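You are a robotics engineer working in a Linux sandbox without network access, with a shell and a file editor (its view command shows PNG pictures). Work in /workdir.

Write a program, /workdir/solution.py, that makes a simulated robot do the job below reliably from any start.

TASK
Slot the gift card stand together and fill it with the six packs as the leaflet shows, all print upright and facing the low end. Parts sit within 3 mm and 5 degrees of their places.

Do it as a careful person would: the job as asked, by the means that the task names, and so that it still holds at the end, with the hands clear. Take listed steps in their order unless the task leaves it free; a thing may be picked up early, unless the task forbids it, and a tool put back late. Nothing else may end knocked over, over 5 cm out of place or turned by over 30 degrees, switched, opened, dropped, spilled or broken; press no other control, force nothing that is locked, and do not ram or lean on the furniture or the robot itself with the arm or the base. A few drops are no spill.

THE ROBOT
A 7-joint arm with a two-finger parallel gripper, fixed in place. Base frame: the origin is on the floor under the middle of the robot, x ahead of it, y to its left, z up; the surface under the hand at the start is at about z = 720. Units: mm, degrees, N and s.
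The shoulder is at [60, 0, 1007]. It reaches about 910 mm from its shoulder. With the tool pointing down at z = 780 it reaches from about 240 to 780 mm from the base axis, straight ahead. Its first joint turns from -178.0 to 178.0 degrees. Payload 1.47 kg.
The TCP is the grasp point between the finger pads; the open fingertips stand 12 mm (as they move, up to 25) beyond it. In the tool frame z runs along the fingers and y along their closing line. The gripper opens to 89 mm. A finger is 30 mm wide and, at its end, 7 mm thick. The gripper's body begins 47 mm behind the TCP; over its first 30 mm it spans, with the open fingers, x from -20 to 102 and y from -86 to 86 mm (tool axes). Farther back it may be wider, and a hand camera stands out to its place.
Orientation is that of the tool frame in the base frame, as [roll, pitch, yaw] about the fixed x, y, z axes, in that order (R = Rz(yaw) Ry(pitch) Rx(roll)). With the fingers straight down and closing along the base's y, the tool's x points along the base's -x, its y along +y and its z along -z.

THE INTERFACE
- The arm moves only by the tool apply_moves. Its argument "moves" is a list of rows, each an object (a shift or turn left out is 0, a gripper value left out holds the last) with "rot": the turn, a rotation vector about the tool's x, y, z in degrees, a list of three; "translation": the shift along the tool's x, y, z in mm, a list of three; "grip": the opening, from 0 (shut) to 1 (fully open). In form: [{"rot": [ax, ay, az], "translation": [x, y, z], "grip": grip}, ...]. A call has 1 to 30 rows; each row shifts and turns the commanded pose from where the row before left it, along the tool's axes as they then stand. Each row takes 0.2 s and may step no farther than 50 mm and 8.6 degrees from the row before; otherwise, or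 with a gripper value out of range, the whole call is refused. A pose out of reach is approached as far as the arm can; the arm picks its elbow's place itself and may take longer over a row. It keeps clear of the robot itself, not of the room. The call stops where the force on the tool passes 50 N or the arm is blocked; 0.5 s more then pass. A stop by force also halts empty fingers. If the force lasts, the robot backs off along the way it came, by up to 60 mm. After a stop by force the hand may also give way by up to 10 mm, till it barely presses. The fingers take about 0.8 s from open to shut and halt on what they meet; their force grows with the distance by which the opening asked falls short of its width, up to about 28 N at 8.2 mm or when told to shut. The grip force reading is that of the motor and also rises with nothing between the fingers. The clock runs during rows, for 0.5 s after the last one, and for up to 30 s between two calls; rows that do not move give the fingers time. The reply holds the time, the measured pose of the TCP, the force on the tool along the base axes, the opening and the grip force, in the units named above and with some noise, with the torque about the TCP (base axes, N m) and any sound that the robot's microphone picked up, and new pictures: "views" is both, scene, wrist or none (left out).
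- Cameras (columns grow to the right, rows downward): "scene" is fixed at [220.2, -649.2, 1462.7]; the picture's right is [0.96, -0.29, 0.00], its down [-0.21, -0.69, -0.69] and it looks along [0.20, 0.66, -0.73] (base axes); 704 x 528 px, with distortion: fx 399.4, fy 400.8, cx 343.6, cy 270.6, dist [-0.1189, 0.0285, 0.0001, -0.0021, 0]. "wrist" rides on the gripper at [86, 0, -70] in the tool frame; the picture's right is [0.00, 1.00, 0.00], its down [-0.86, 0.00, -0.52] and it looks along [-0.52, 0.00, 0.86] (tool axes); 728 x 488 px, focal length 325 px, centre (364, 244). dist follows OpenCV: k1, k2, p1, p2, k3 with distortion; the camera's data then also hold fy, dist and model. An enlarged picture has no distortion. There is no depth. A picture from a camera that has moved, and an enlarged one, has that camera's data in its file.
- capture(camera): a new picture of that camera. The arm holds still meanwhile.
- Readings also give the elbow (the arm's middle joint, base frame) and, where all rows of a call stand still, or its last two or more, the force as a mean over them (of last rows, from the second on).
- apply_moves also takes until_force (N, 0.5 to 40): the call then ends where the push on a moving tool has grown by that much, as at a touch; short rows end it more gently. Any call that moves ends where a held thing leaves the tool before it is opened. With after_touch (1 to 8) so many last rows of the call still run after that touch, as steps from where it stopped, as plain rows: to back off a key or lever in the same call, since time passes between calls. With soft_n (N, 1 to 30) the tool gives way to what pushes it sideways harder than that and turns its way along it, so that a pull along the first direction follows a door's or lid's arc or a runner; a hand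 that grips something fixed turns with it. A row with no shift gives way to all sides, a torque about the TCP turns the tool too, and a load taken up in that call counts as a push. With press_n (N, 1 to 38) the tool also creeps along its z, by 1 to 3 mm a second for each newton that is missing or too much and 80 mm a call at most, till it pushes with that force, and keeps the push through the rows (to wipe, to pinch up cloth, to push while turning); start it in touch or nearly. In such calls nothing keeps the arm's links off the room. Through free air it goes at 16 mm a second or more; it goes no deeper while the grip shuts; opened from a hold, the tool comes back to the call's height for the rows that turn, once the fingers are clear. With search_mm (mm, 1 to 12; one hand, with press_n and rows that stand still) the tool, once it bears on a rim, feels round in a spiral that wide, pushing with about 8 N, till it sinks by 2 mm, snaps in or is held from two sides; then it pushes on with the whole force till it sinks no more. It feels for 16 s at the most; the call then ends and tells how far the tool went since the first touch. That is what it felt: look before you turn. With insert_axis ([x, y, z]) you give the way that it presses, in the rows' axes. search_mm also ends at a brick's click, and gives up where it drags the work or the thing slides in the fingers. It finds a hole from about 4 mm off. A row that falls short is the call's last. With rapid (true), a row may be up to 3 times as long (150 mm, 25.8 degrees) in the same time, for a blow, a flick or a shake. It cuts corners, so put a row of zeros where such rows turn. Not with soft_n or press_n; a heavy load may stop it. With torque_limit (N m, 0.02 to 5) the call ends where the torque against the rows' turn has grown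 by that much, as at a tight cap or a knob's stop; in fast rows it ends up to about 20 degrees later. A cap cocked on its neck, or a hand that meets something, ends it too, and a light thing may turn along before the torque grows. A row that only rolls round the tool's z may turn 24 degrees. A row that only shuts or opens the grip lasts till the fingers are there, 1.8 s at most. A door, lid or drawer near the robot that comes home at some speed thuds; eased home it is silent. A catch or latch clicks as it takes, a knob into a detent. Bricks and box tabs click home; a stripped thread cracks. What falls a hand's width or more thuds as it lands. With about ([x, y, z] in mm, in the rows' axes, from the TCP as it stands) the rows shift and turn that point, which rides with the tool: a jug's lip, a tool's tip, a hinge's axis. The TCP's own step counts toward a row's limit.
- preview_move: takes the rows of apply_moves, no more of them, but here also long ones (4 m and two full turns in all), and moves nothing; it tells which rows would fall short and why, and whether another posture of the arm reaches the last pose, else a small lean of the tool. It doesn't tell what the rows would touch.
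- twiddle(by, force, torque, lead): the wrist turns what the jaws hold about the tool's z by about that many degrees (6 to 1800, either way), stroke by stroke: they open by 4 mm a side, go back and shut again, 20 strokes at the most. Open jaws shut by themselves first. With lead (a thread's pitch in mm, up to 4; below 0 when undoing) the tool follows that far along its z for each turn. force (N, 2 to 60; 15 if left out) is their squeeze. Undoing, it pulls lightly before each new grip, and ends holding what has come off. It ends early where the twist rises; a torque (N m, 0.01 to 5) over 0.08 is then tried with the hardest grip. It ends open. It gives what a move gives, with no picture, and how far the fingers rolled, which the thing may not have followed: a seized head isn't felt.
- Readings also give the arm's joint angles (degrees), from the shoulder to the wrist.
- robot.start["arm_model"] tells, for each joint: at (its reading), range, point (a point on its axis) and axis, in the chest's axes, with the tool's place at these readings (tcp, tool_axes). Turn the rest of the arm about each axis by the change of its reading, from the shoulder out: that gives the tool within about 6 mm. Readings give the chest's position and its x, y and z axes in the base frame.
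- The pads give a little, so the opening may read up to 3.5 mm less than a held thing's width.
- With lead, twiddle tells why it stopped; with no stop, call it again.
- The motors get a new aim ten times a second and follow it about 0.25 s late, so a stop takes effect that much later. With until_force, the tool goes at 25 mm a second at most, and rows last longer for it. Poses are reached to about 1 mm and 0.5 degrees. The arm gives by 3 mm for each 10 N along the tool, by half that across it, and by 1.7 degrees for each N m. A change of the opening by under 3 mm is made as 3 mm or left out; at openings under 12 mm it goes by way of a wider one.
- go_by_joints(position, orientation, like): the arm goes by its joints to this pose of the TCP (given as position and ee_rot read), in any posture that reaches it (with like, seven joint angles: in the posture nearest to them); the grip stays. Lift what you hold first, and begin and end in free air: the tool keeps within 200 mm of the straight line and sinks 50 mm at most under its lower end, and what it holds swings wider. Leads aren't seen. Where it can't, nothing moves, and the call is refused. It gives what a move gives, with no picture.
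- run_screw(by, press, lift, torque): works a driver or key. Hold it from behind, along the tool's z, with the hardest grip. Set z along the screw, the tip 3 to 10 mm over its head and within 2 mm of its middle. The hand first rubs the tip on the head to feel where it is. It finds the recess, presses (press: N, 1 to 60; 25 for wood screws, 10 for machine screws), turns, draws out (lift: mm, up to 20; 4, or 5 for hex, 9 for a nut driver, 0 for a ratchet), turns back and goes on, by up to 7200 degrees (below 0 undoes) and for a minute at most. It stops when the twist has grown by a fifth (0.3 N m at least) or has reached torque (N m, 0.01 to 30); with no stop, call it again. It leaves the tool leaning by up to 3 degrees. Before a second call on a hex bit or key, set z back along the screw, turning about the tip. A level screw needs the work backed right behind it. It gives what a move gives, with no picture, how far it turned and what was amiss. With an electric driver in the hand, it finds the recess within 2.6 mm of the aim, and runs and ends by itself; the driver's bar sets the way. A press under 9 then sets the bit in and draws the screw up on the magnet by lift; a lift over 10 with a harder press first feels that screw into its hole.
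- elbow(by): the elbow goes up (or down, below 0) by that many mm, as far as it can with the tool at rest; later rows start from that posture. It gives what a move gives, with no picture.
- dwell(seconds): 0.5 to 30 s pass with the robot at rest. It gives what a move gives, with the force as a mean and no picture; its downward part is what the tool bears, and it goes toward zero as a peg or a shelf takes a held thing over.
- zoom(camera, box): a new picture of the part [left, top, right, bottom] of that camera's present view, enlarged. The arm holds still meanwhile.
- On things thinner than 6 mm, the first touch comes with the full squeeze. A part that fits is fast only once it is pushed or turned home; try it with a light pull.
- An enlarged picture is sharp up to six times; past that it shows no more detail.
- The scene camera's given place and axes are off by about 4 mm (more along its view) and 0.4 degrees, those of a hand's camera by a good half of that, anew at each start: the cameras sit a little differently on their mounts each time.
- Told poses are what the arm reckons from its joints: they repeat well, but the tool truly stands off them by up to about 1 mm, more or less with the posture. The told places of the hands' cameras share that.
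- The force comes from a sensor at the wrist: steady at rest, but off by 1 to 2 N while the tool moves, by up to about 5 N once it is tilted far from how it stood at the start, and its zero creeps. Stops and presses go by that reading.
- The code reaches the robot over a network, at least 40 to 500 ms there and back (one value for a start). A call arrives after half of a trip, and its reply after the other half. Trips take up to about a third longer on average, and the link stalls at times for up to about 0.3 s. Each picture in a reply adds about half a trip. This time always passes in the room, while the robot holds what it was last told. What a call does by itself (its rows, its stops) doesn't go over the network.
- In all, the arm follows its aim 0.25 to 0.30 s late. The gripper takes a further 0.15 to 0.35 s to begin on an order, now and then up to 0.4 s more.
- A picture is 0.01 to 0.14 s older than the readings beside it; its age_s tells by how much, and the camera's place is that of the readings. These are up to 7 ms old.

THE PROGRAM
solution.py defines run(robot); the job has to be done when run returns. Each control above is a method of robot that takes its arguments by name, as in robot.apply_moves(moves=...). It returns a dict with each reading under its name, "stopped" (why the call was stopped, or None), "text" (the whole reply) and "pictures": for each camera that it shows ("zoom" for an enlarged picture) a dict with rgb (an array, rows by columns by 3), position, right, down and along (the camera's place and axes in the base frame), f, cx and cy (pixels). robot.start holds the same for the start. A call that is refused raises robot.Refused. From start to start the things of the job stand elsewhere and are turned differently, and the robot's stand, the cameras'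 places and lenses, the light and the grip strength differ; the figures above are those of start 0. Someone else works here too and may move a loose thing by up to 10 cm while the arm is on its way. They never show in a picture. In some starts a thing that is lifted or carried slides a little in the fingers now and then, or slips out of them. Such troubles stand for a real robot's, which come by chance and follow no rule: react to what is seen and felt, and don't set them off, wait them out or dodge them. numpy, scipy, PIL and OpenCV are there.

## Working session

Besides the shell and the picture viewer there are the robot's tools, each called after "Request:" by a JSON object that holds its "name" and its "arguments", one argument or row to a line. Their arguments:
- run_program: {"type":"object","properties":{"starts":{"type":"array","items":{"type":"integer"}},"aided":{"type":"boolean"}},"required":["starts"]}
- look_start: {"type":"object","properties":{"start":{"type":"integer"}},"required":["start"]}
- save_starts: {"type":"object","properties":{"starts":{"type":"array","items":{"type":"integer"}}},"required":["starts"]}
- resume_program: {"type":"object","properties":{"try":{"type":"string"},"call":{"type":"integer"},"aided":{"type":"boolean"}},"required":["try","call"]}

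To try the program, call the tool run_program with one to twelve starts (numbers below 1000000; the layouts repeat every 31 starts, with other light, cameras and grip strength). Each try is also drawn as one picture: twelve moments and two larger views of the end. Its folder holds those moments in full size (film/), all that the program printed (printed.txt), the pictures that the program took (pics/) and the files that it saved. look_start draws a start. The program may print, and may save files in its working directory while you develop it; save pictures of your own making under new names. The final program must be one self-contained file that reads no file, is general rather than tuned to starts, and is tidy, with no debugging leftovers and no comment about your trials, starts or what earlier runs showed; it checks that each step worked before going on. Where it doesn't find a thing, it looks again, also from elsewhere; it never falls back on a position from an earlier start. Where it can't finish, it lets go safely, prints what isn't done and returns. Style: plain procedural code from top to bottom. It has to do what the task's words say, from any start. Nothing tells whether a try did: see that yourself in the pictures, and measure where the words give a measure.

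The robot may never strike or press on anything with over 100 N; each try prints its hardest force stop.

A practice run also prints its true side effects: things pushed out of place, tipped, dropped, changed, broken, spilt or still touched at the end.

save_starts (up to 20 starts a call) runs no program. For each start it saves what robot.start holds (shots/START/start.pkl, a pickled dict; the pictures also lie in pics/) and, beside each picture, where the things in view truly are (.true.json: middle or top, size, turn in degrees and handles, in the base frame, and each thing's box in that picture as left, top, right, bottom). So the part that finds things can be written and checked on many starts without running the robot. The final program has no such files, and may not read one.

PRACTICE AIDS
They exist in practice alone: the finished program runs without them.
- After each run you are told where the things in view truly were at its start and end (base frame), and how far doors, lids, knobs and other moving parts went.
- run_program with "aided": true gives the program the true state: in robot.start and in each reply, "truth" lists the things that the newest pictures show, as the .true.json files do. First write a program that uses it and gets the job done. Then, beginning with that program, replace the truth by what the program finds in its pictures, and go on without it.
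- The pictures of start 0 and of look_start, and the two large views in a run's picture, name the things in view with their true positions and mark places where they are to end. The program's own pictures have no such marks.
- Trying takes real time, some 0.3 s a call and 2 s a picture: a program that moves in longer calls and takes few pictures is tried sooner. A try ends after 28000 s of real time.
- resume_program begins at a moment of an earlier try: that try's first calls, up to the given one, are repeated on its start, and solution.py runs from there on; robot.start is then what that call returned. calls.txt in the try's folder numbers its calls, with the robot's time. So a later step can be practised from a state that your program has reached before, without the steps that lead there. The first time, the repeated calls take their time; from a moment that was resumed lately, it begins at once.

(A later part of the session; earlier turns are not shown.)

View /workdir/dev/m0.png

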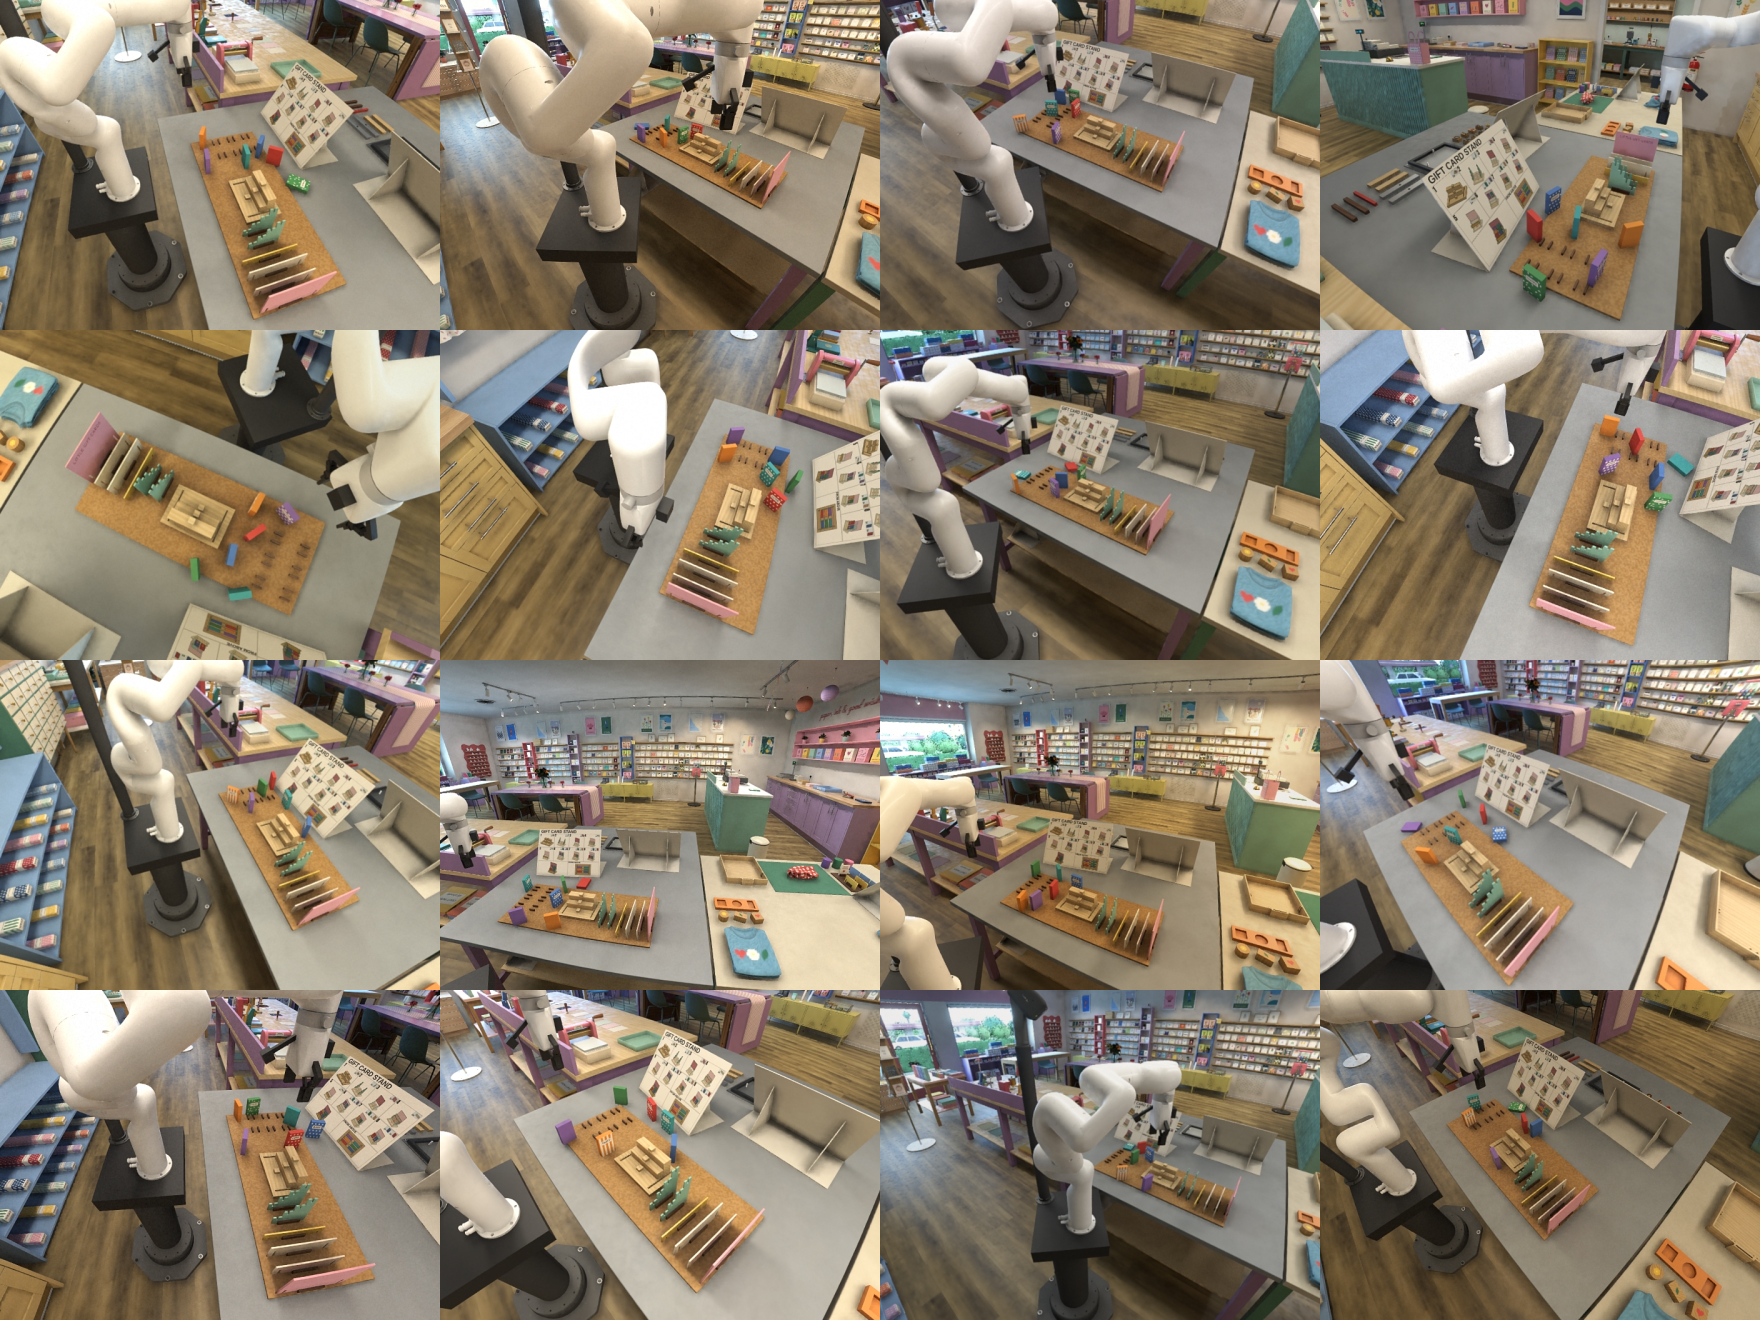

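```bash
cd /workdir; grep -B14 -A1 "420.0" dev/survey.txt | grep -E "START|420.0|190.0" | head -60; cat > solution.py <<'E'
import numpy as np, cv2, json
from scipy.spatial.transform import Rotation as Rot
S={}
def pose(r):
    return np.array(r['position'],float), Rot.from_euler('xyz',r['ee_rot'],degrees=True).as_matrix()
def goto(robot,p,R,grip=None,views='none'):
    p0,R0=pose(S['r'])
    rv=Rot.from_matrix(R0.T@R).as_rotvec()
    n=int(max(1,np.ceil(np.linalg.norm(p-p0)/45),np.ceil(np.degrees(np.linalg.norm(rv))/8)))
    rows=[];Rc=R0
    for i in range(n):
        rows.append({'rot':list(np.degrees(rv)/n),'translation':list(Rc.T@(p-p0)/n)})
        if grip is not None: rows[-1]['grip']=grip
        Rc=Rc@Rot.from_rotvec(rv/n).as_matrix()
    for i in range(0,n,30):
        S['r']=robot.apply_moves(moves=rows[i:i+30])
    print(S['r']['text'])
    return S['r']
def down(yaw,tilt=0):
    return Rot.from_euler('z',yaw,degrees=True).as_matrix()@np.diag([-1.,1,-1])@Rot.from_euler('y',tilt,degrees=True).as_matrix()
def run(robot):
    S['r']=robot.start
    print(robot.start.get('truth'))
    goto(robot,np.array([560,0,1000.]),down(0,-15))
    r=robot.capture(camera='wrist'); print(r['text']); print(r.get('truth'))
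    for b in ([120,40,360,200],[360,40,600,200],[120,160,360,320],[360,160,600,320]):
        r=robot.zoom(camera='wrist',box=b); print(r['text'])
    print({k:v for k,v in r['pictures']['zoom'].items() if k!='rgb'}, r['pictures']['zoom']['rgb'].shape)
    goto(robot,np.array([500,-175,920.]),down(0,0))
    r=robot.capture(camera='wrist')
    r=robot.zoom(camera='wrist',box=[200,80,530,300])
    goto(robot,np.array([480,-380,960.]),down(0,0))
    r=robot.capture(camera='wrist')
    goto(robot,np.array([470,-300,960.]),down(-90,0))
    r=robot.capture(camera='wrist')
    r=robot.zoom(camera='wrist',box=[200,80,530,300])
    goto(robot,np.array([470,-200,930.]),down(-90,-15))
    r=robot.capture(camera='wrist')
    r=robot.zoom(camera='wrist',box=[200,80,530,300])
    r=robot.zoom(camera='scene',box=[400,90,600,280])
    r=robot.zoom(camera='scene',box=[350,250,500,420])
    r=robot.zoom(camera='scene',box=[370,370,560,520])
E
```

```text
START 10 [185.0, 359.5, 1063.8] [180.0, -0.1, -180.0] cam [ 400.4 -498.9 1463. ] (528, 704, 3) (488, 728, 3) 324.9 [0.0, -0.1, 1007.0]
    gift car [420.0, 612.0, 771.0] [58.0, 18.0, 85.0] -134.0 0 [729.0, 814.0]
    stepped  [510.0, -175.0, 771.0] [190.0, 128.0, 84.0] -90.0 0 [729.0, 813.0]
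    card sta [827.0, 61.0, 853.0] [420.0, 193.0, 265.0] -91.0 0 [720.0, 985.0]
START 23 [337.2, 307.4, 1019.7] [179.9, 0.0, -179.9] cam [ 400.2  649.5 1462.5] (528, 704, 3) (488, 728, 3) 324.9 [0.1, 0.2, 1007.1]
START 28 [413.1, 208.7, 1061.2] [-179.9, 0.1, -179.8] cam [ 220.5 -499.4 1302.6] (528, 704, 3) (488, 728, 3) 324.9 [0.1, 0.1, 1007.1]
    gift car [420.0, -33.0, 771.0] [58.0, 18.0, 85.0] -54.0 0 [729.0, 814.0]
START 29 [372.0, 275.2, 1089.4] [-180.0, 0.0, 179.9] cam [  50.6 -649.2 1302.9] (528, 704, 3) (488, 728, 3) 324.9 [0.1, 0.1, 1007.0]
    gift car [420.0, 510.0, 771.0] [58.0, 18.0, 85.0] 115.0 0 [729.0, 814.0]
    stepped  [484.0, 307.0, 771.0] [190.0, 128.0, 84.0] -45.0 0 [729.0, 813.0]
    card sta [535.0, 724.0, 853.0] [420.0, 193.0, 265.0] -41.0 0 [720.0, 985.0]
START 31 [428.8, -224.9, 1003.8] [180.0, 0.0, -180.0] cam [  51.1 -649.7 1303. ] (528, 704, 3) (488, 728, 3) 324.9 [-0.1, -0.2, 1006.9]
```

Request:
{"name": "run_program", "arguments": {
  "starts": [0],
  "aided": true
}}

```text
start 0: the program ran to its end; ended at 16 s after 20 calls; force stops 0; side effects: none; picture: runs/004_start0/film.png
truly, at the start (base frame, mm): stepped side panel middle [470.0, -305.0, 789.0], turned -90.0 degrees; stepped side panel middle [470.0, -351.0, 789.0], turned -90.0 degrees; low front panel middle [470.0, -397.0, 747.0], turned 180.0 degrees; divider panel middle [470.0, -443.0, 761.0], turned 180.0 degrees; divider panel middle [470.0, -489.0, 761.0], turned 180.0 degrees; tall header panel middle [470.0, -535.0, 805.0], turned 180.0 degrees; gift card pack middle [659.0, -30.0, 771.0], turned 141.0 degrees; gift card pack middle [624.0, 38.0, 771.0], turned -131.0 degrees; gift card pack middle [410.0, 159.0, 771.0], turned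 -117.0 degrees; gift card pack middle [703.0, -162.0, 734.0], turned -134.0 degrees; gift card pack middle [390.0, 17.0, 771.0], turned 81.0 degrees; gift card pack middle [545.0, -1.0, 771.0], turned 82.0 degrees
truly, at the end (base frame, mm): stepped side panel middle [470.0, -305.0, 789.0], turned -90.0 degrees; stepped side panel middle [470.0, -351.0, 789.0], turned -90.0 degrees; low front panel middle [470.0, -397.0, 747.0], turned 180.0 degrees; divider panel middle [470.0, -443.0, 761.0], turned 180.0 degrees; divider panel middle [470.0, -489.0, 761.0], turned 180.0 degrees; tall header panel middle [470.0, -535.0, 805.0], turned 180.0 degrees; gift card pack middle [659.0, -30.0, 771.0], turned 141.0 degrees; gift card pack middle [624.0, 38.0, 771.0], turned -131.0 degrees; gift card pack middle [703.0, -162.0, 734.0], turned -134.0 degrees; gift card pack middle [390.0, 17.0, 771.0], turned 81.0 degrees; gift card pack middle [545.0, -1.0, 771.0], turned 82.0 degrees; stepped stand base middle [510.0, -175.0, 771.0], turned -90.0 degrees; card stand kit board middle [510.0, -175.0, 732.0], turned -90.0 degrees
': -90.0, 'tilt': 0, 'foot_top_z': [720.0, 745.0]}, {'name': 'card stand leaflet', 'centre': [859.0, 119.0, 853.0], 'size': [420.0, 193.0, 265.0], 'yaw': -91.0, 'tilt': 0, 'foot_top_z': [720.0, 985.0]}]
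3.03 times; it has an f, cx and cy of its own
3.03 times; it has an f, cx and cy of its own
3.03 times; it has an f, cx and cy of its own
3.03 times; it has an f, cx and cy of its own
{'position': array([4.5830e+02, 5.0000e-01, 1.0467e+03]), 'right': array([1.e-04, 1.e+00, 5.e-04]), 'down': array([ 6.931e-01, -4.000e-04,  7.209e-01]), 'along': array([ 7.209e-01,  3.000e-04, -6.931e-01]), 'f': 985.4, 'cx': 12.1, 'cy': 256.1, 'age_s': 0.032} (488, 728, 3)
t: 5.7
position: [500.9, -174.7, 920.2]
ee_rot: [179.9, 0.4, -179.9]
contact_force: [-0.3, 0.2, 0.6]
ft_torque: [-0.03, -0.04, 0.0]
grip_width: 88.8
gripper_force: 0.2
joint angles: [79.8, -31.9, -91.8, 118.9, -35.6, 64.5, -175.6]
elbow: [84.0, -163.1, 1254.9]
joints allow a turn about the tool's z of: [360.0, -10.0]
chest position: [-0.0, -0.0, 1007.2]
chest axes: [[1.0, 0.0, 0.0], [0.0, 1.0, 0.0], [0.0, 0.0, 1.0]]
t: 8.2
position: [482.0, -343.7, 953.0]
ee_rot: [-179.8, -0.1, 179.6]
contact_force: [0.0, 0.0, 0.2]
ft_torque: [0.01, 0.01, 0.0]
grip_width: 88.8
gripper_force: 0.1
joint angles: [91.6, -93.6, -57.5, 94.2, -91.8, 122.8, -175.4]
elbow: [112.0, -293.2, 1017.0]
out of reach, approached as far as the arm can: row 5 (row 5: joint 7 at its end (1 is at the shoulder); short by 38.0 mm and 0.0 degrees)
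joints allow a turn about the tool's z of: [350.0, 0.0]
chest position: [-0.0, -0.0, 1007.2]
chest axes: [[1.0, -0.0002, 0.0], [0.0002, 1.0, -0.0001], [0.0, 0.0001, 1.0]]
t: 11.8
position: [469.7, -299.4, 960.0]
ee_rot: [-179.9, 0.1, 89.7]
contact_force: [-0.1, 0.1, -0.2]
ft_torque: [0.0, -0.01, 0.0]
grip_width: 88.8
gripper_force: 0.0
joint angles: [90.0, -94.5, -56.3, 102.1, -87.4, 124.0, -78.3]
elbow: [102.9, -294.1, 1013.0]
joints allow a turn about the tool's z of: [250.0, -90.0]
chest position: [-0.0, -0.0, 1007.2]
chest axes: [[1.0, 0.0, 0.0], [0.0, 1.0, 0.0], [0.0, 0.0, 1.0]]
t: 13.9
position: [469.5, -199.6, 930.7]
ee_rot: [-179.9, 14.9, 90.3]
contact_force: [-0.1, 0.7, 0.5]
ft_torque: [-0.07, -0.01, 0.0]
grip_width: 88.8
gripper_force: 0.1
joint angles: [92.6, -94.3, -61.1, 122.4, -91.8, 124.8, -60.7]
elbow: [118.9, -292.1, 1011.1]
joints allow a turn about the tool's z of: [240.0, -110.0]
chest position: [-0.0, 0.1, 1007.2]
chest axes: [[1.0, 0.0, 0.0], [0.0, 1.0, -0.0001], [0.0, 0.0001, 1.0]]
```

```bash
cd /workdir; ls -R runs/004_start0; cat runs/004_start0/calls.txt; head -c 5000 runs/004_start0/printed.txt
```

```text
runs/004_start0:
calls.txt
film
film.png
pics
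printed.txt
solution.py

runs/004_start0/film:
00_0s.png
01_0s.png
02_6s.png
03_6s.png
04_6s.png
05_6s.png
06_12s.png
07_12s.png
08_12s.png
09_12s.png
10_16s.png
11_16s.png

runs/004_start0/pics:
000_scene.json
000_scene.png
000_wrist.json
000_wrist.png
002_wrist.json
002_wrist.png
003_zoom.json
003_zoom.png
004_zoom.json
004_zoom.png
005_zoom.json
005_zoom.png
006_zoom.json
006_zoom.png
009_wrist.json
009_wrist.png
010_zoom.json
010_zoom.png
012_wrist.json
012_wrist.png
015_wrist.json
015_wrist.png
016_zoom.json
016_zoom.png
018_wrist.json
018_wrist.png
019_zoom.json
019_zoom.png
020_zoom.json
020_zoom.png
021_zoom.json
021_zoom.png
022_zoom.json
022_zoom.png
1 2.0 s apply_moves
2 2.3 s capture
3 2.7 s zoom
4 3.1 s zoom
5 3.4 s zoom
6 3.8 s zoom
7 5.7 s apply_moves
8 5.9 s capture
9 6.2 s zoom
10 8.2 s apply_moves
11 8.5 s capture
12 11.8 s apply_moves
13 12.0 s capture
14 12.4 s zoom
15 13.9 s apply_moves
16 14.1 s capture
17 14.5 s zoom
18 14.8 s zoom
19 15.2 s zoom
20 15.5 s zoom
[{'name': 'stepped side panel', 'centre': [470.0, -305.0, 789.0], 'size': [4.0, 104.0, 120.0], 'yaw': -90.0, 'tilt': 0, 'foot_top_z': [729.0, 849.0]}, {'name': 'stepped side panel', 'centre': [470.0, -351.0, 789.0], 'size': [4.0, 104.0, 120.0], 'yaw': -90.0, 'tilt': 0, 'foot_top_z': [729.0, 849.0]}, {'name': 'low front panel', 'centre': [470.0, -397.0, 747.0], 'size': [180.0, 4.0, 36.0], 'yaw': 180.0, 'tilt': 0, 'foot_top_z': [729.0, 765.0]}, {'name': 'divider panel', 'centre': [470.0, -443.0, 761.0], 'size': [180.0, 4.0, 64.0], 'yaw': 180.0, 'tilt': 0, 'foot_top_z': [729.0, 793.0]}, {'name': 'divider panel', 'centre': [470.0, -489.0, 761.0], 'size': [180.0, 4.0, 64.0], 'yaw': 180.0, 'tilt': 0, 'foot_top_z': [729.0, 793.0]}, {'name': 'tall header panel', 'centre': [470.0, -535.0, 805.0], 'size':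 [180.0, 4.0, 152.0], 'yaw': 180.0, 'tilt': 0, 'foot_top_z': [729.0, 881.0]}, {'name': 'gift card pack', 'centre': [659.0, -30.0, 771.0], 'size': [58.0, 18.0, 85.0], 'yaw': 141.0, 'tilt': 0, 'foot_top_z': [729.0, 814.0]}, {'name': 'gift card pack', 'centre': [624.0, 38.0, 771.0], 'size': [58.0, 18.0, 85.0], 'yaw': -131.0, 'tilt': 0, 'foot_top_z': [729.0, 814.0]}, {'name': 'gift card pack', 'centre': [410.0, 159.0, 771.0], 'size': [58.0, 18.0, 85.0], 'yaw': -117.0, 'tilt': 0, 'foot_top_z': [729.0, 814.0]}, {'name': 'gift card pack', 'centre': [703.0, -162.0, 734.0], 'size': [58.0, 18.0, 85.0], 'yaw': -134.0, 'tilt': 94, 'foot_top_z': [720.0, 748.0]}, {'name': 'gift card pack', 'centre': [390.0, 17.0, 771.0], 'size': [58.0, 18.0, 85.0], 'yaw': 81.0, 'tilt': 0, 'foot_top_z': [729.0, 814.0]}, {'name': 'gift card pack', 'centre': [545.0, -1.0, 771.0], 'size': [58.0, 18.0, 85.0], 'yaw': 82.0, 'tilt': 0, 'foot_top_z': [729.0, 814.0]}]
t: 2.0
position: [559.9, 0.1, 1000.1]
ee_rot: [179.9, 14.8, -179.9]
contact_force: [0.4, 0.2, 0.5]
ft_torque: [-0.02, 0.07, 0.0]
grip_width: 88.8
gripper_force: 0.1
joint angles: [61.5, -11.6, -58.4, 122.2, -13.5, 49.6, -170.2]
elbow: [84.1, -48.9, 1300.0]
joints allow a turn about the tool's z of: [350.0, -30.0]
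chest position: [-0.0, -0.0, 1007.2]
chest axes: [[1.0, 0.0, 0.0], [0.0, 1.0, 0.0], [0.0, 0.0, 1.0]]
taken
[{'name': 'stepped side panel', 'centre': [470.0, -305.0, 789.0], 'size': [4.0, 104.0, 120.0], 'yaw': -90.0, 'tilt': 0, 'foot_top_z': [729.0, 849.0]}, {'name': 'stepped side panel', 'centre': [470.0, -351.0, 789.0], 'size': [4.0, 104.0, 120.0], 'yaw': -90.0, 'tilt': 0, 'foot_top_z': [729.0, 849.0]}, {'name': 'low front panel', 'centre': [470.0, -397.0, 747.0], 'size': [180.0, 4.0, 36.0], 'yaw': 180.0, 'tilt': 0, 'foot_top_z': [729.0, 765.0]}, {'name': 'divider panel', 'centre': [470.0, -443.0, 761.0], 'size': [180.0, 4.0, 64.0], 'yaw': 180.0, 'tilt': 0, 'foot_top_z': [729.0, 793.0]}, {'name': 'divider panel', 'centre': [470.0, -489.0, 761.0], 'size': [180.0, 4.0, 64.0], 'yaw': 180.0, 'tilt': 0, 'foot_top_z': [729.0, 793.0]}, {'name': 'tall header panel', 'centre': [470.0, -535.0, 805.0], 'size': [180.0, 4.0, 152.0], 'yaw': 180.0, 'tilt': 0, 'foot_top_z': [729.0, 881.0]}, {'name': 'gift card pack', 'centre': [659.0, -30.0, 771.0], 'size': [58.0, 18.0, 85.0], 'yaw': 141.0, 'tilt': 0, 'foot_top_z': [729.0, 814.0]}, {'name': 'gift card pack', 'centre': [624.0, 38.0, 771.0], 'size': [58.0, 18.0, 85.0], 'yaw': -131.0, 'tilt': 0, 'foot_top_z': [729.0, 814.0]}, {'name': 'gift card pack', 'centre': [410.0, 159.0, 771.0], 'size': [58.0, 18.0, 85.0], 'yaw': -117.0, 'tilt': 0, 'foot_top_z': [729.0, 814.0]}, {'name': 'gift card pack', 'centre': [703.0, -162.0, 734.0], 'size': [58.0, 18.0, 85.0], 'yaw': -134.0, 'tilt': 94, 'foot_top_z': [720.0, 748.0]}, {'name': 'gift card pack', 'centre': [390.0, 17.0, 771.0], 'size': [58.0, 18.0, 85.0], 'yaw': 81.0, 'tilt': 0, 'foot_top_z': [729.0, 814.0]}, {'name': 'gift card pack', 'centre': [545.0, -1.0, 771.0], 'size': [58.0, 18.0, 85.0], 'yaw':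 82.0, 'tilt': 0, 'foot_top_z': [729.0, 814.0]}, {'name': 'stepped stand base', 'centre': [510.0, -175.0, 771.0], 'size': [190.0, 128.0, 84.0], 'yaw': -90.0, 'tilt': 0, 'foot_top_z': [729.0, 813.0]}, {'name': 'card stand kit board', 'centre': [510.0, -175.0, 732.0], 'size': [740.0, 300.0, 25.0], 'yaw': -90.0, 'tilt': 0, 'foot_top_z': [720.0, 745.0]}, {'name': 'card stand leaflet', 'centre': [859.0, 119.0, 853.0], 'size': [420.0, 193.0, 265.0], 'yaw': -91.0, 'tilt': 0, 'foot_top_z': [720.0, 985.0]}]
3.03 times; it has an f, cx and cy of its own
3.03 times; it has an f, cx and cy of its own
3.03 times; it has an f, cx and cy of its own
3.03 times; it has an f, cx and cy of its own
{'position': array([4.5830e+02, 5.0000e-01, 1.0467e+03]), 'right': array([1.e-04, 1.e+00, 5.e-04]), 'down': array([ 6.931e-01, -4.000e-04,  7.209e-01]), 'along': array([ 7.209e-01,  3.000e-04, -6.931e-01]), 'f': 985.4, 'cx': 12.1, 'cy': 256.1, 'age_s': 0.032} (488, 728, 3)
t: 5.7
position: [500.9, -174.7, 920.2]
ee_rot: [179.9, 0.4, -179.9]
contact_force: [-0.3, 0.2, 0.6]
ft_torque: [-0.03, -0.04, 0.0]
grip_width: 88.8
gripper_force: 0.2
j
```

View /workdir/runs/004_start0/film.png

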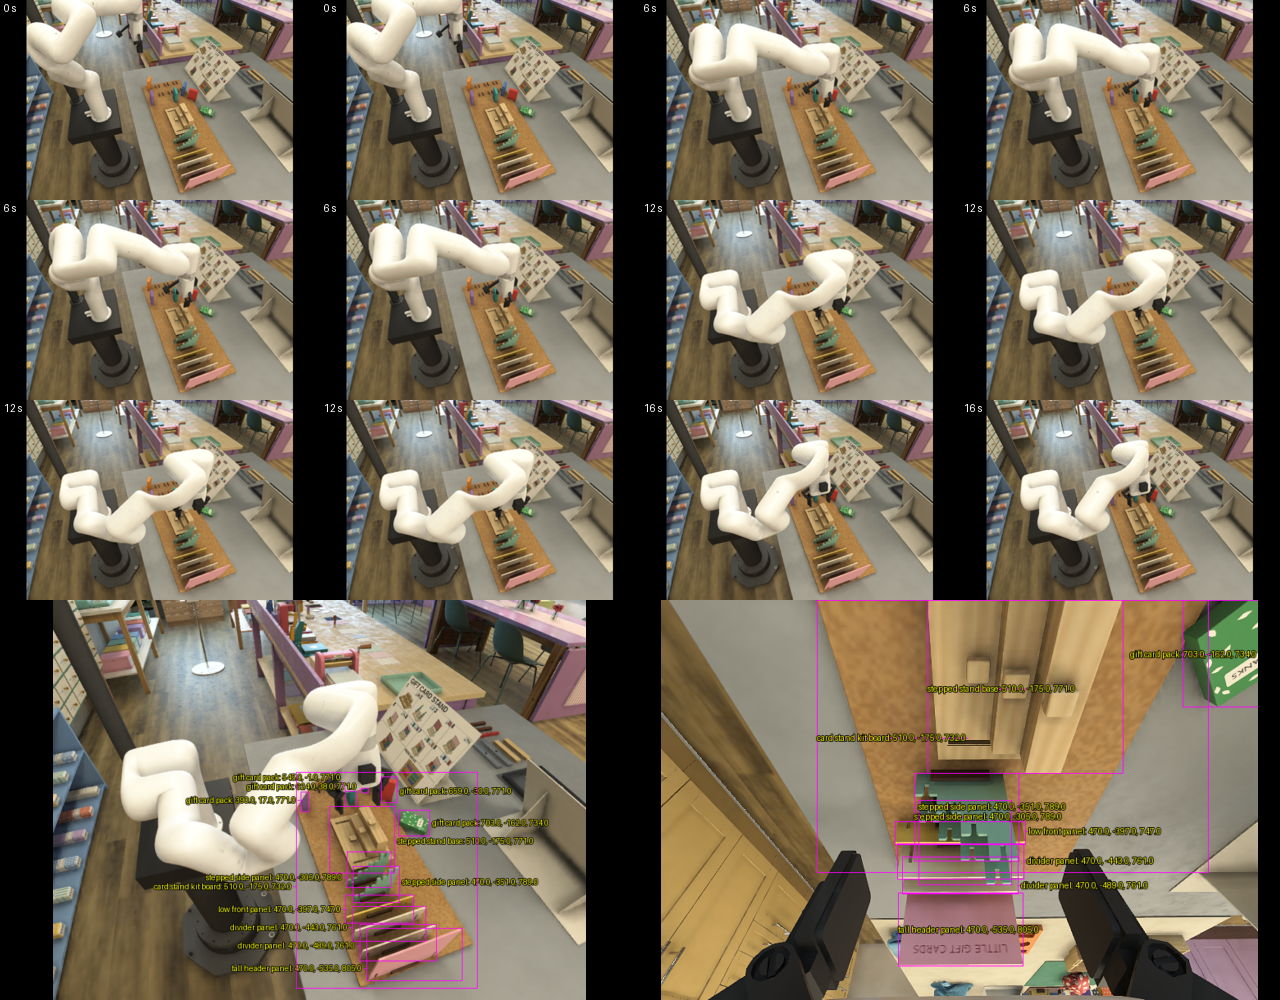

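```bash
cd /workdir; cat > dev/mont.py <<'E'
import sys,cv2,numpy as np
# usage: mont.py out cols rot(0/1) scale files...
out,cols,rot,sc=sys.argv[1],int(sys.argv[2]),int(sys.argv[3]),float(sys.argv[4])
ims=[]
for f in sys.argv[5:]:
    im=cv2.imread(f)
    if rot: im=im[::-1,::-1]
    im=cv2.resize(im,None,fx=sc,fy=sc,interpolation=cv2.INTER_AREA if sc<1 else cv2.INTER_CUBIC).copy()
    cv2.putText(im,f.split('/')[-1][:-4],(3,14),0,0.5,(0,255,255),1)
    ims.append(im)
h=max(i.shape[0] for i in ims);w=max(i.shape[1] for i in ims)
rows=(len(ims)+cols-1)//cols
M=np.zeros((rows*h,cols*w,3),np.uint8)
for k,i in enumerate(ims): M[k//cols*h:k//cols*h+i.shape[0],k%cols*w:k%cols*w+i.shape[1]]=i
cv2.imwrite(out,M)
E
P=runs/004_start0/pics; python3 dev/mont.py dev/a.png 2 1 1 $P/002_wrist.png $P/020_zoom.png $P/005_zoom.png $P/006_zoom.png;  python3 dev/mont.py dev/b.png 2 0 1 $P/009_wrist.png $P/010_zoom.png $P/012_wrist.png $P/015_wrist.png $P/016_zoom.png $P/019_zoom.png; python3 dev/mont.py dev/c.png 3 0 1 $P/020_zoom.png $P/021_zoom.png $P/022_zoom.png
```

```text
(no output)
```

View /workdir/dev/a.png

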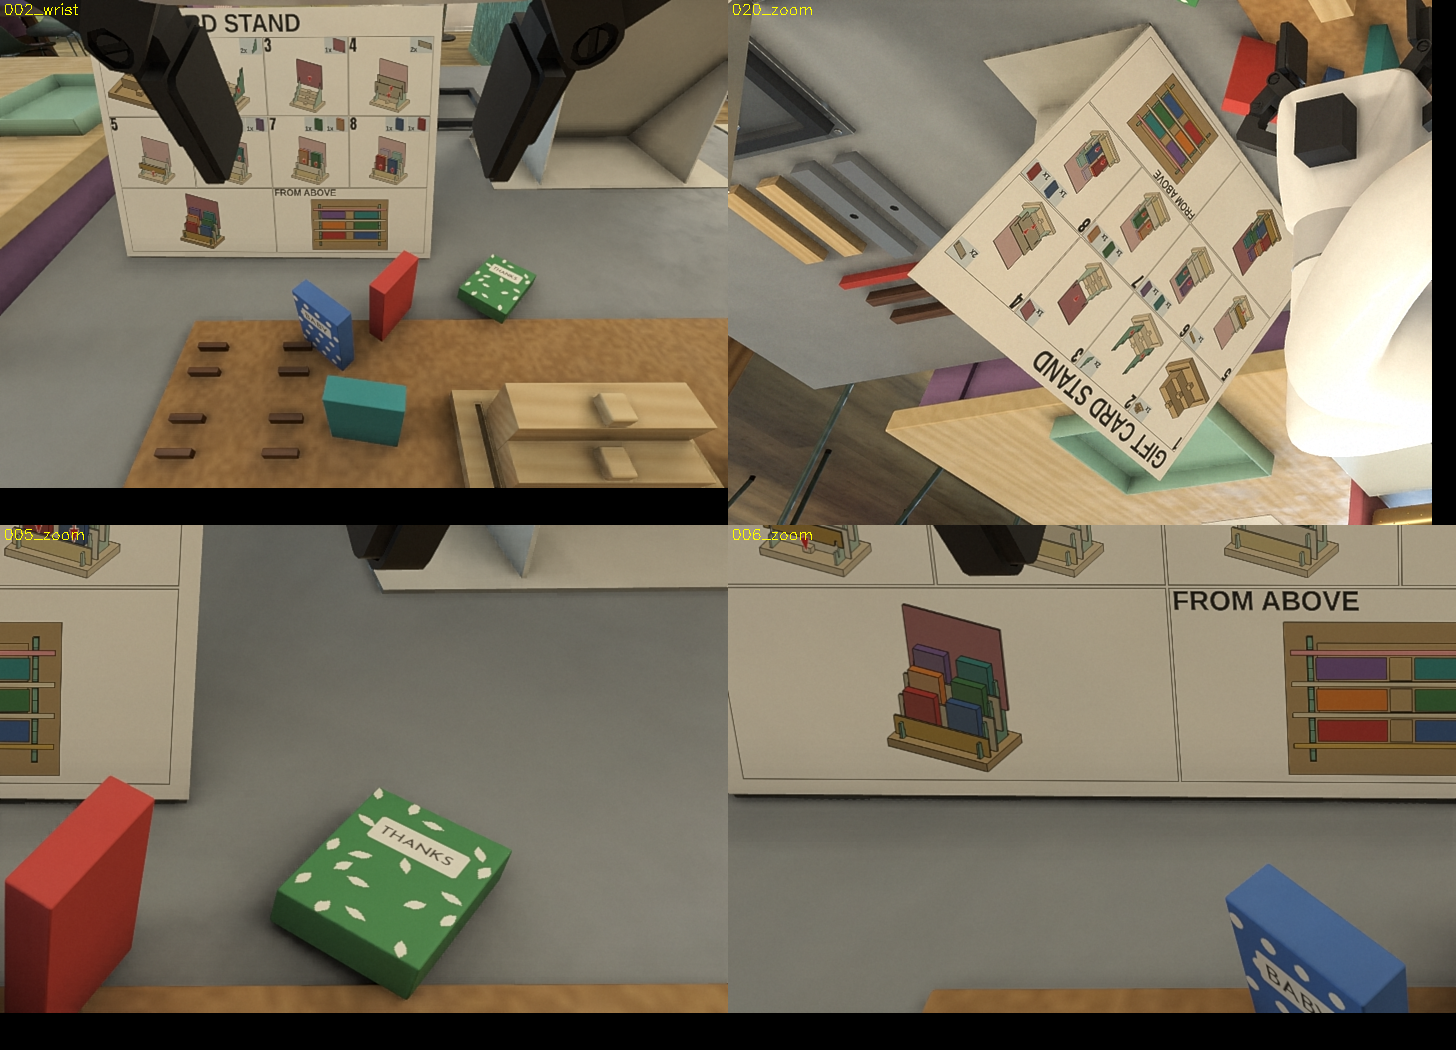

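View /workdir/dev/b.png

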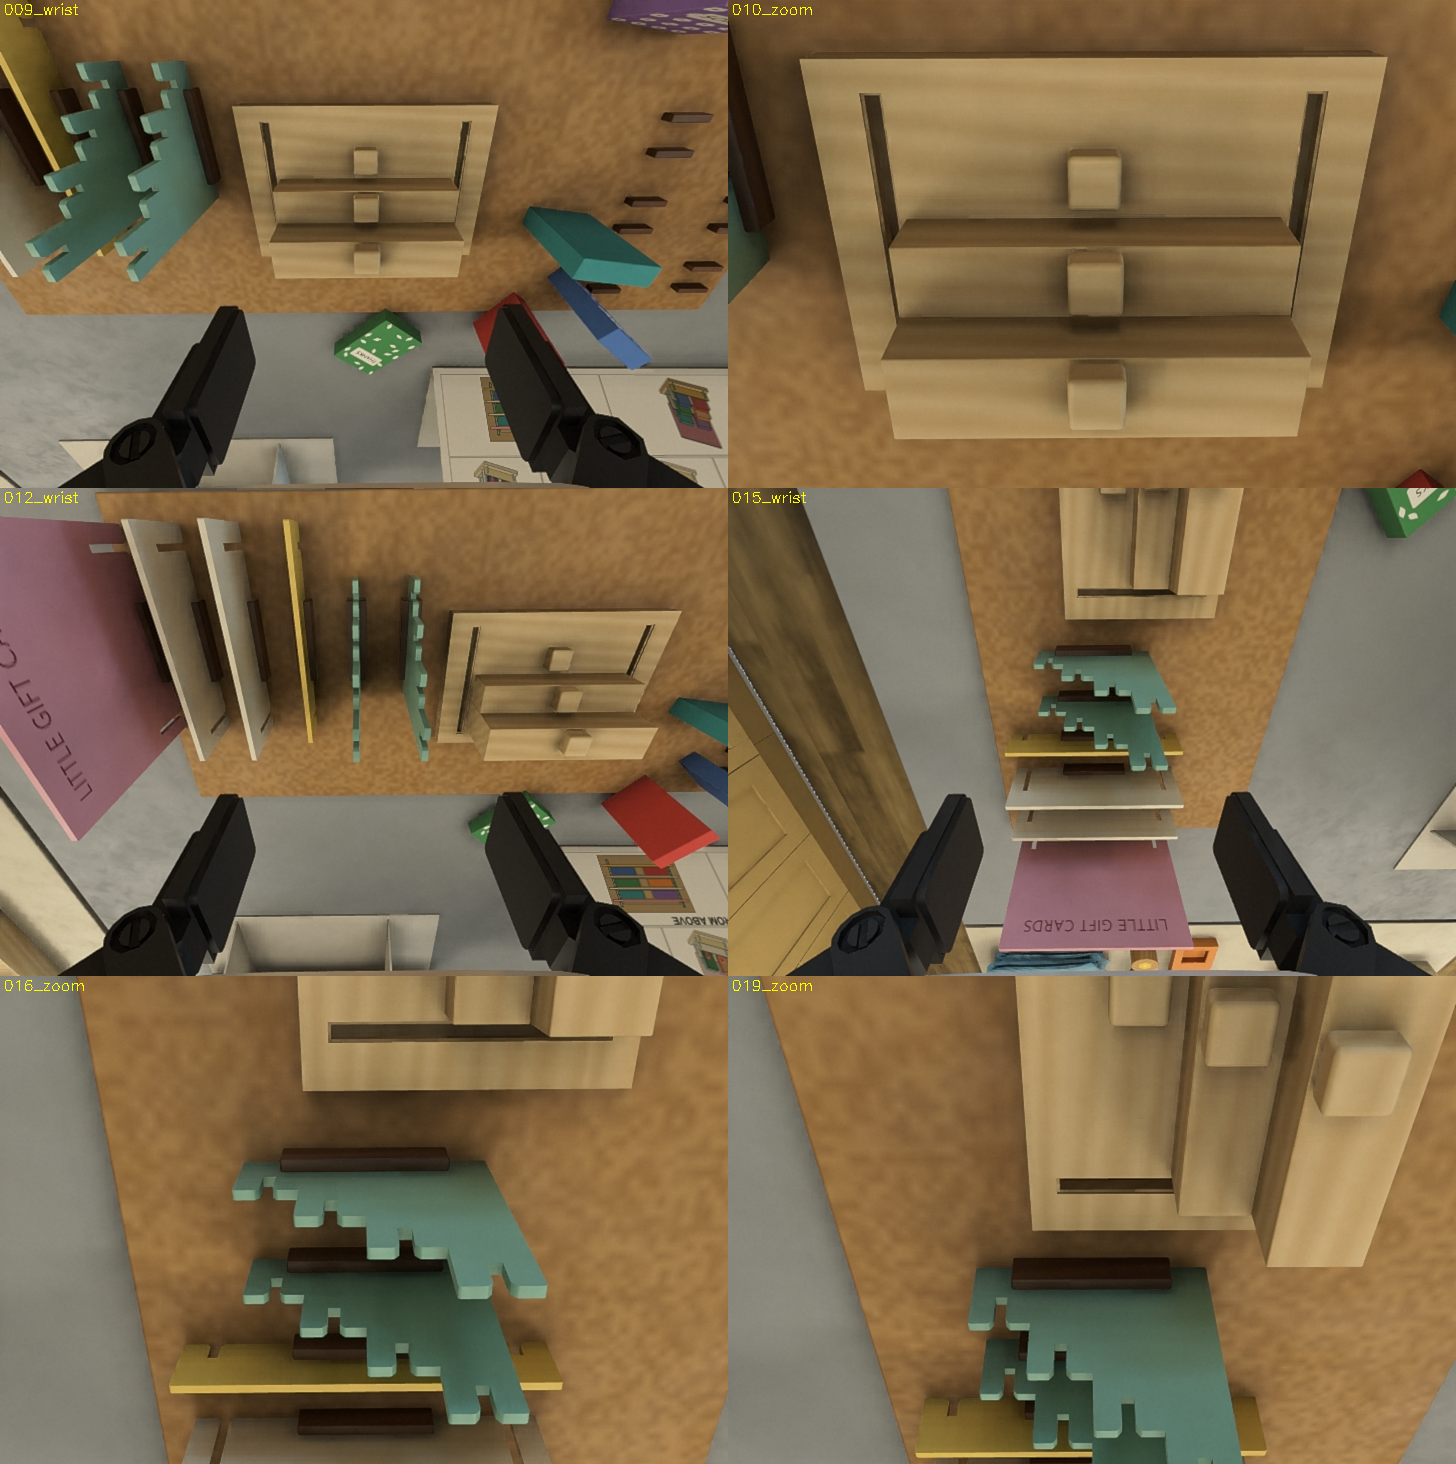

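View /workdir/dev/c.png

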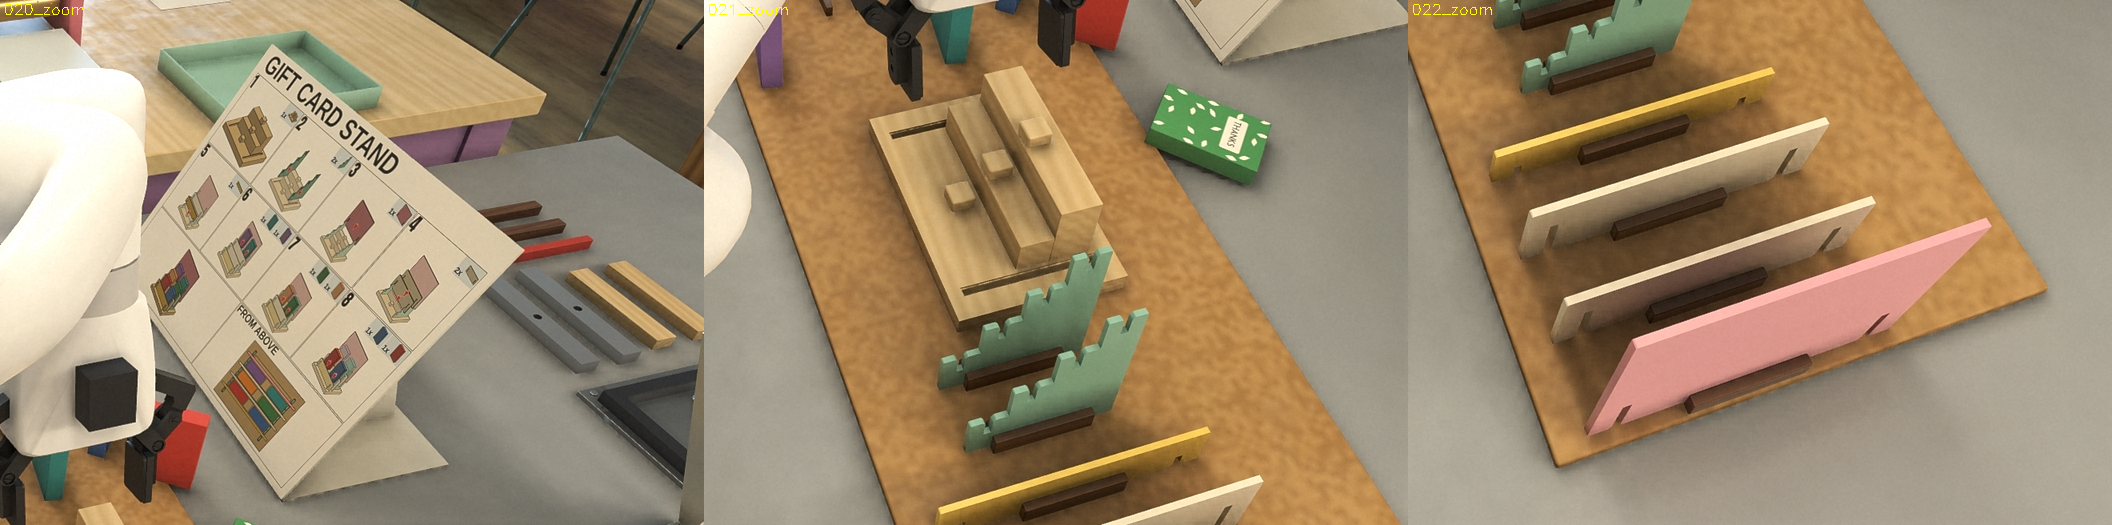

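```bash
cd /workdir; cat > dev/common.py <<'E'
import numpy as np, cv2, json
from scipy.spatial.transform import Rotation as Rot
S={}
def pose(r):
    return np.array(r['position'],float), Rot.from_euler('xyz',r['ee_rot'],degrees=True).as_matrix()
def goto(robot,p,R,grip=None,views='none'):
    p=np.array(p,float)
    p0,R0=pose(S['r'])
    rv=Rot.from_matrix(R0.T@R).as_rotvec()
    n=int(max(1,np.ceil(np.linalg.norm(p-p0)/45),np.ceil(np.degrees(np.linalg.norm(rv))/8)))
    rows=[];Rc=R0
    for i in range(n):
        rows.append({'rot':list(np.degrees(rv)/n),'translation':list(Rc.T@(p-p0)/n)})
        if grip is not None: rows[-1]['grip']=grip
        Rc=Rc@Rot.from_rotvec(rv/n).as_matrix()
    rows+=[{},{}]
    for i in range(0,len(rows),30):
        S['r']=robot.apply_moves(moves=rows[i:i+30])
    print(S['r']['text'])
    return S['r']
def down(yaw,tilt=0):
    return Rot.from_euler('z',yaw,degrees=True).as_matrix()@np.diag([-1.,1,-1])@Rot.from_euler('y',tilt,degrees=True).as_matrix()
def proj(c,P):
    d=np.atleast_2d(P)-c['position']
    z=d@c['along']
    return np.c_[c['cx']+c['f']*(d@c['right'])/z,c['cy']+c['f']*(d@c['down'])/z]
def zoomat(robot,c,P,k):
    u,v=proj(c,np.array(P,float))[0]
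    w,h=728/k/2,488/k/2
    u=min(max(u,w),728-w);v=min(max(v,h),488-h)
    return robot.zoom(camera='wrist',box=[int(u-w),int(v-h),int(u+w),int(v+h)])
E
cp dev/common.py solution.py; cat >> solution.py <<'E'
def run(robot):
    S['r']=robot.start
    goto(robot,[600,119,1020.],down(0,-42))
    r=robot.capture(camera='wrist'); c=r['pictures']['wrist']
    for (x,z) in ((880,930),(835,860),(790,780)):
        for y in (224,14):
            zoomat(robot,c,[x,y,z],4)
E
```

```text
(no output)
```

Request:
{"name": "run_program", "arguments": {
  "starts": [0]
}}

```text
start 0: the program ran to its end; ended at 5 s after 8 calls; force stops 0; side effects: none; picture: runs/005_start0/film.png
truly, at the start (base frame, mm): stepped side panel middle [470.0, -305.0, 789.0], turned -90.0 degrees; stepped side panel middle [470.0, -351.0, 789.0], turned -90.0 degrees; low front panel middle [470.0, -397.0, 747.0], turned 180.0 degrees; divider panel middle [470.0, -443.0, 761.0], turned 180.0 degrees; divider panel middle [470.0, -489.0, 761.0], turned 180.0 degrees; tall header panel middle [470.0, -535.0, 805.0], turned 180.0 degrees; gift card pack middle [659.0, -30.0, 771.0], turned 141.0 degrees; gift card pack middle [624.0, 38.0, 771.0], turned -131.0 degrees; gift card pack middle [410.0, 159.0, 771.0], turned -117.0 degrees; gift card pack middle [703.0, -162.0, 734.0], turned -134.0 degrees; gift card pack middle [390.0, 17.0, 771.0], turned 81.0 degrees; gift card pack middle [545.0, -1.0, 771.0], turned 82.0 degrees
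truly, at the end (base frame, mm): stepped side panel middle [470.0, -305.0, 789.0], turned -90.0 degrees; stepped side panel middle [470.0, -351.0, 789.0], turned -90.0 degrees; low front panel middle [470.0, -397.0, 747.0], turned 180.0 degrees; divider panel middle [470.0, -443.0, 761.0], turned 180.0 degrees; divider panel middle [470.0, -489.0, 761.0], turned 180.0 degrees; tall header panel middle [470.0, -535.0, 805.0], turned 180.0 degrees; gift card pack middle [659.0, -30.0, 771.0], turned 141.0 degrees; gift card pack middle [624.0, 38.0, 771.0], turned -131.0 degrees; gift card pack middle [410.0, 159.0, 771.0], turned -117.0 degrees; gift card pack middle [703.0, -162.0, 734.0], turned -134.0 degrees; gift card pack middle [390.0, 17.0, 771.0], turned 81.0 degrees; gift card pack middle [545.0, -1.0, 771.0], turned 82.0 degrees; card stand leaflet middle [859.0, 119.0, 853.0], turned -91.0 degrees; stepped stand base middle [510.0, -175.0, 771.0], turned -90.0 degrees; card stand kit board middle [510.0, -175.0, 732.0], turned -90.0 degrees
t: 2.3
position: [600.0, 119.3, 1019.8]
ee_rot: [-179.9, 42.0, 179.9]
contact_force: [1.9, -0.6, 0.6]
mean force: [2.3, -0.62, 0.84]
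ft_torque: [0.07, 0.27, 0.06]
grip_width: 88.8
gripper_force: 0.0
joint angles: [49.2, -8.3, -36.6, 131.8, -44.2, 17.9, -130.8]
elbow: [82.8, -20.8, 1303.0]
joints allow a turn about the tool's z of: [310.0, -60.0]
chest position: [-0.0, -0.0, 1007.2]
chest axes: [[1.0, 0.0, 0.0], [0.0, 1.0, 0.0], [0.0, 0.0, 1.0]]
```

```bash
cd /workdir; P=runs/005_start0/pics; ls $P; python3 dev/mont.py dev/a.png 2 1 1 $P/00[3-8]_zoom.png
```

```text
000_scene.json
000_scene.png
000_wrist.json
000_wrist.png
002_wrist.json
002_wrist.png
003_zoom.json
003_zoom.png
004_zoom.json
004_zoom.png
005_zoom.json
005_zoom.png
006_zoom.json
006_zoom.png
007_zoom.json
007_zoom.png
008_zoom.json
008_zoom.png
```

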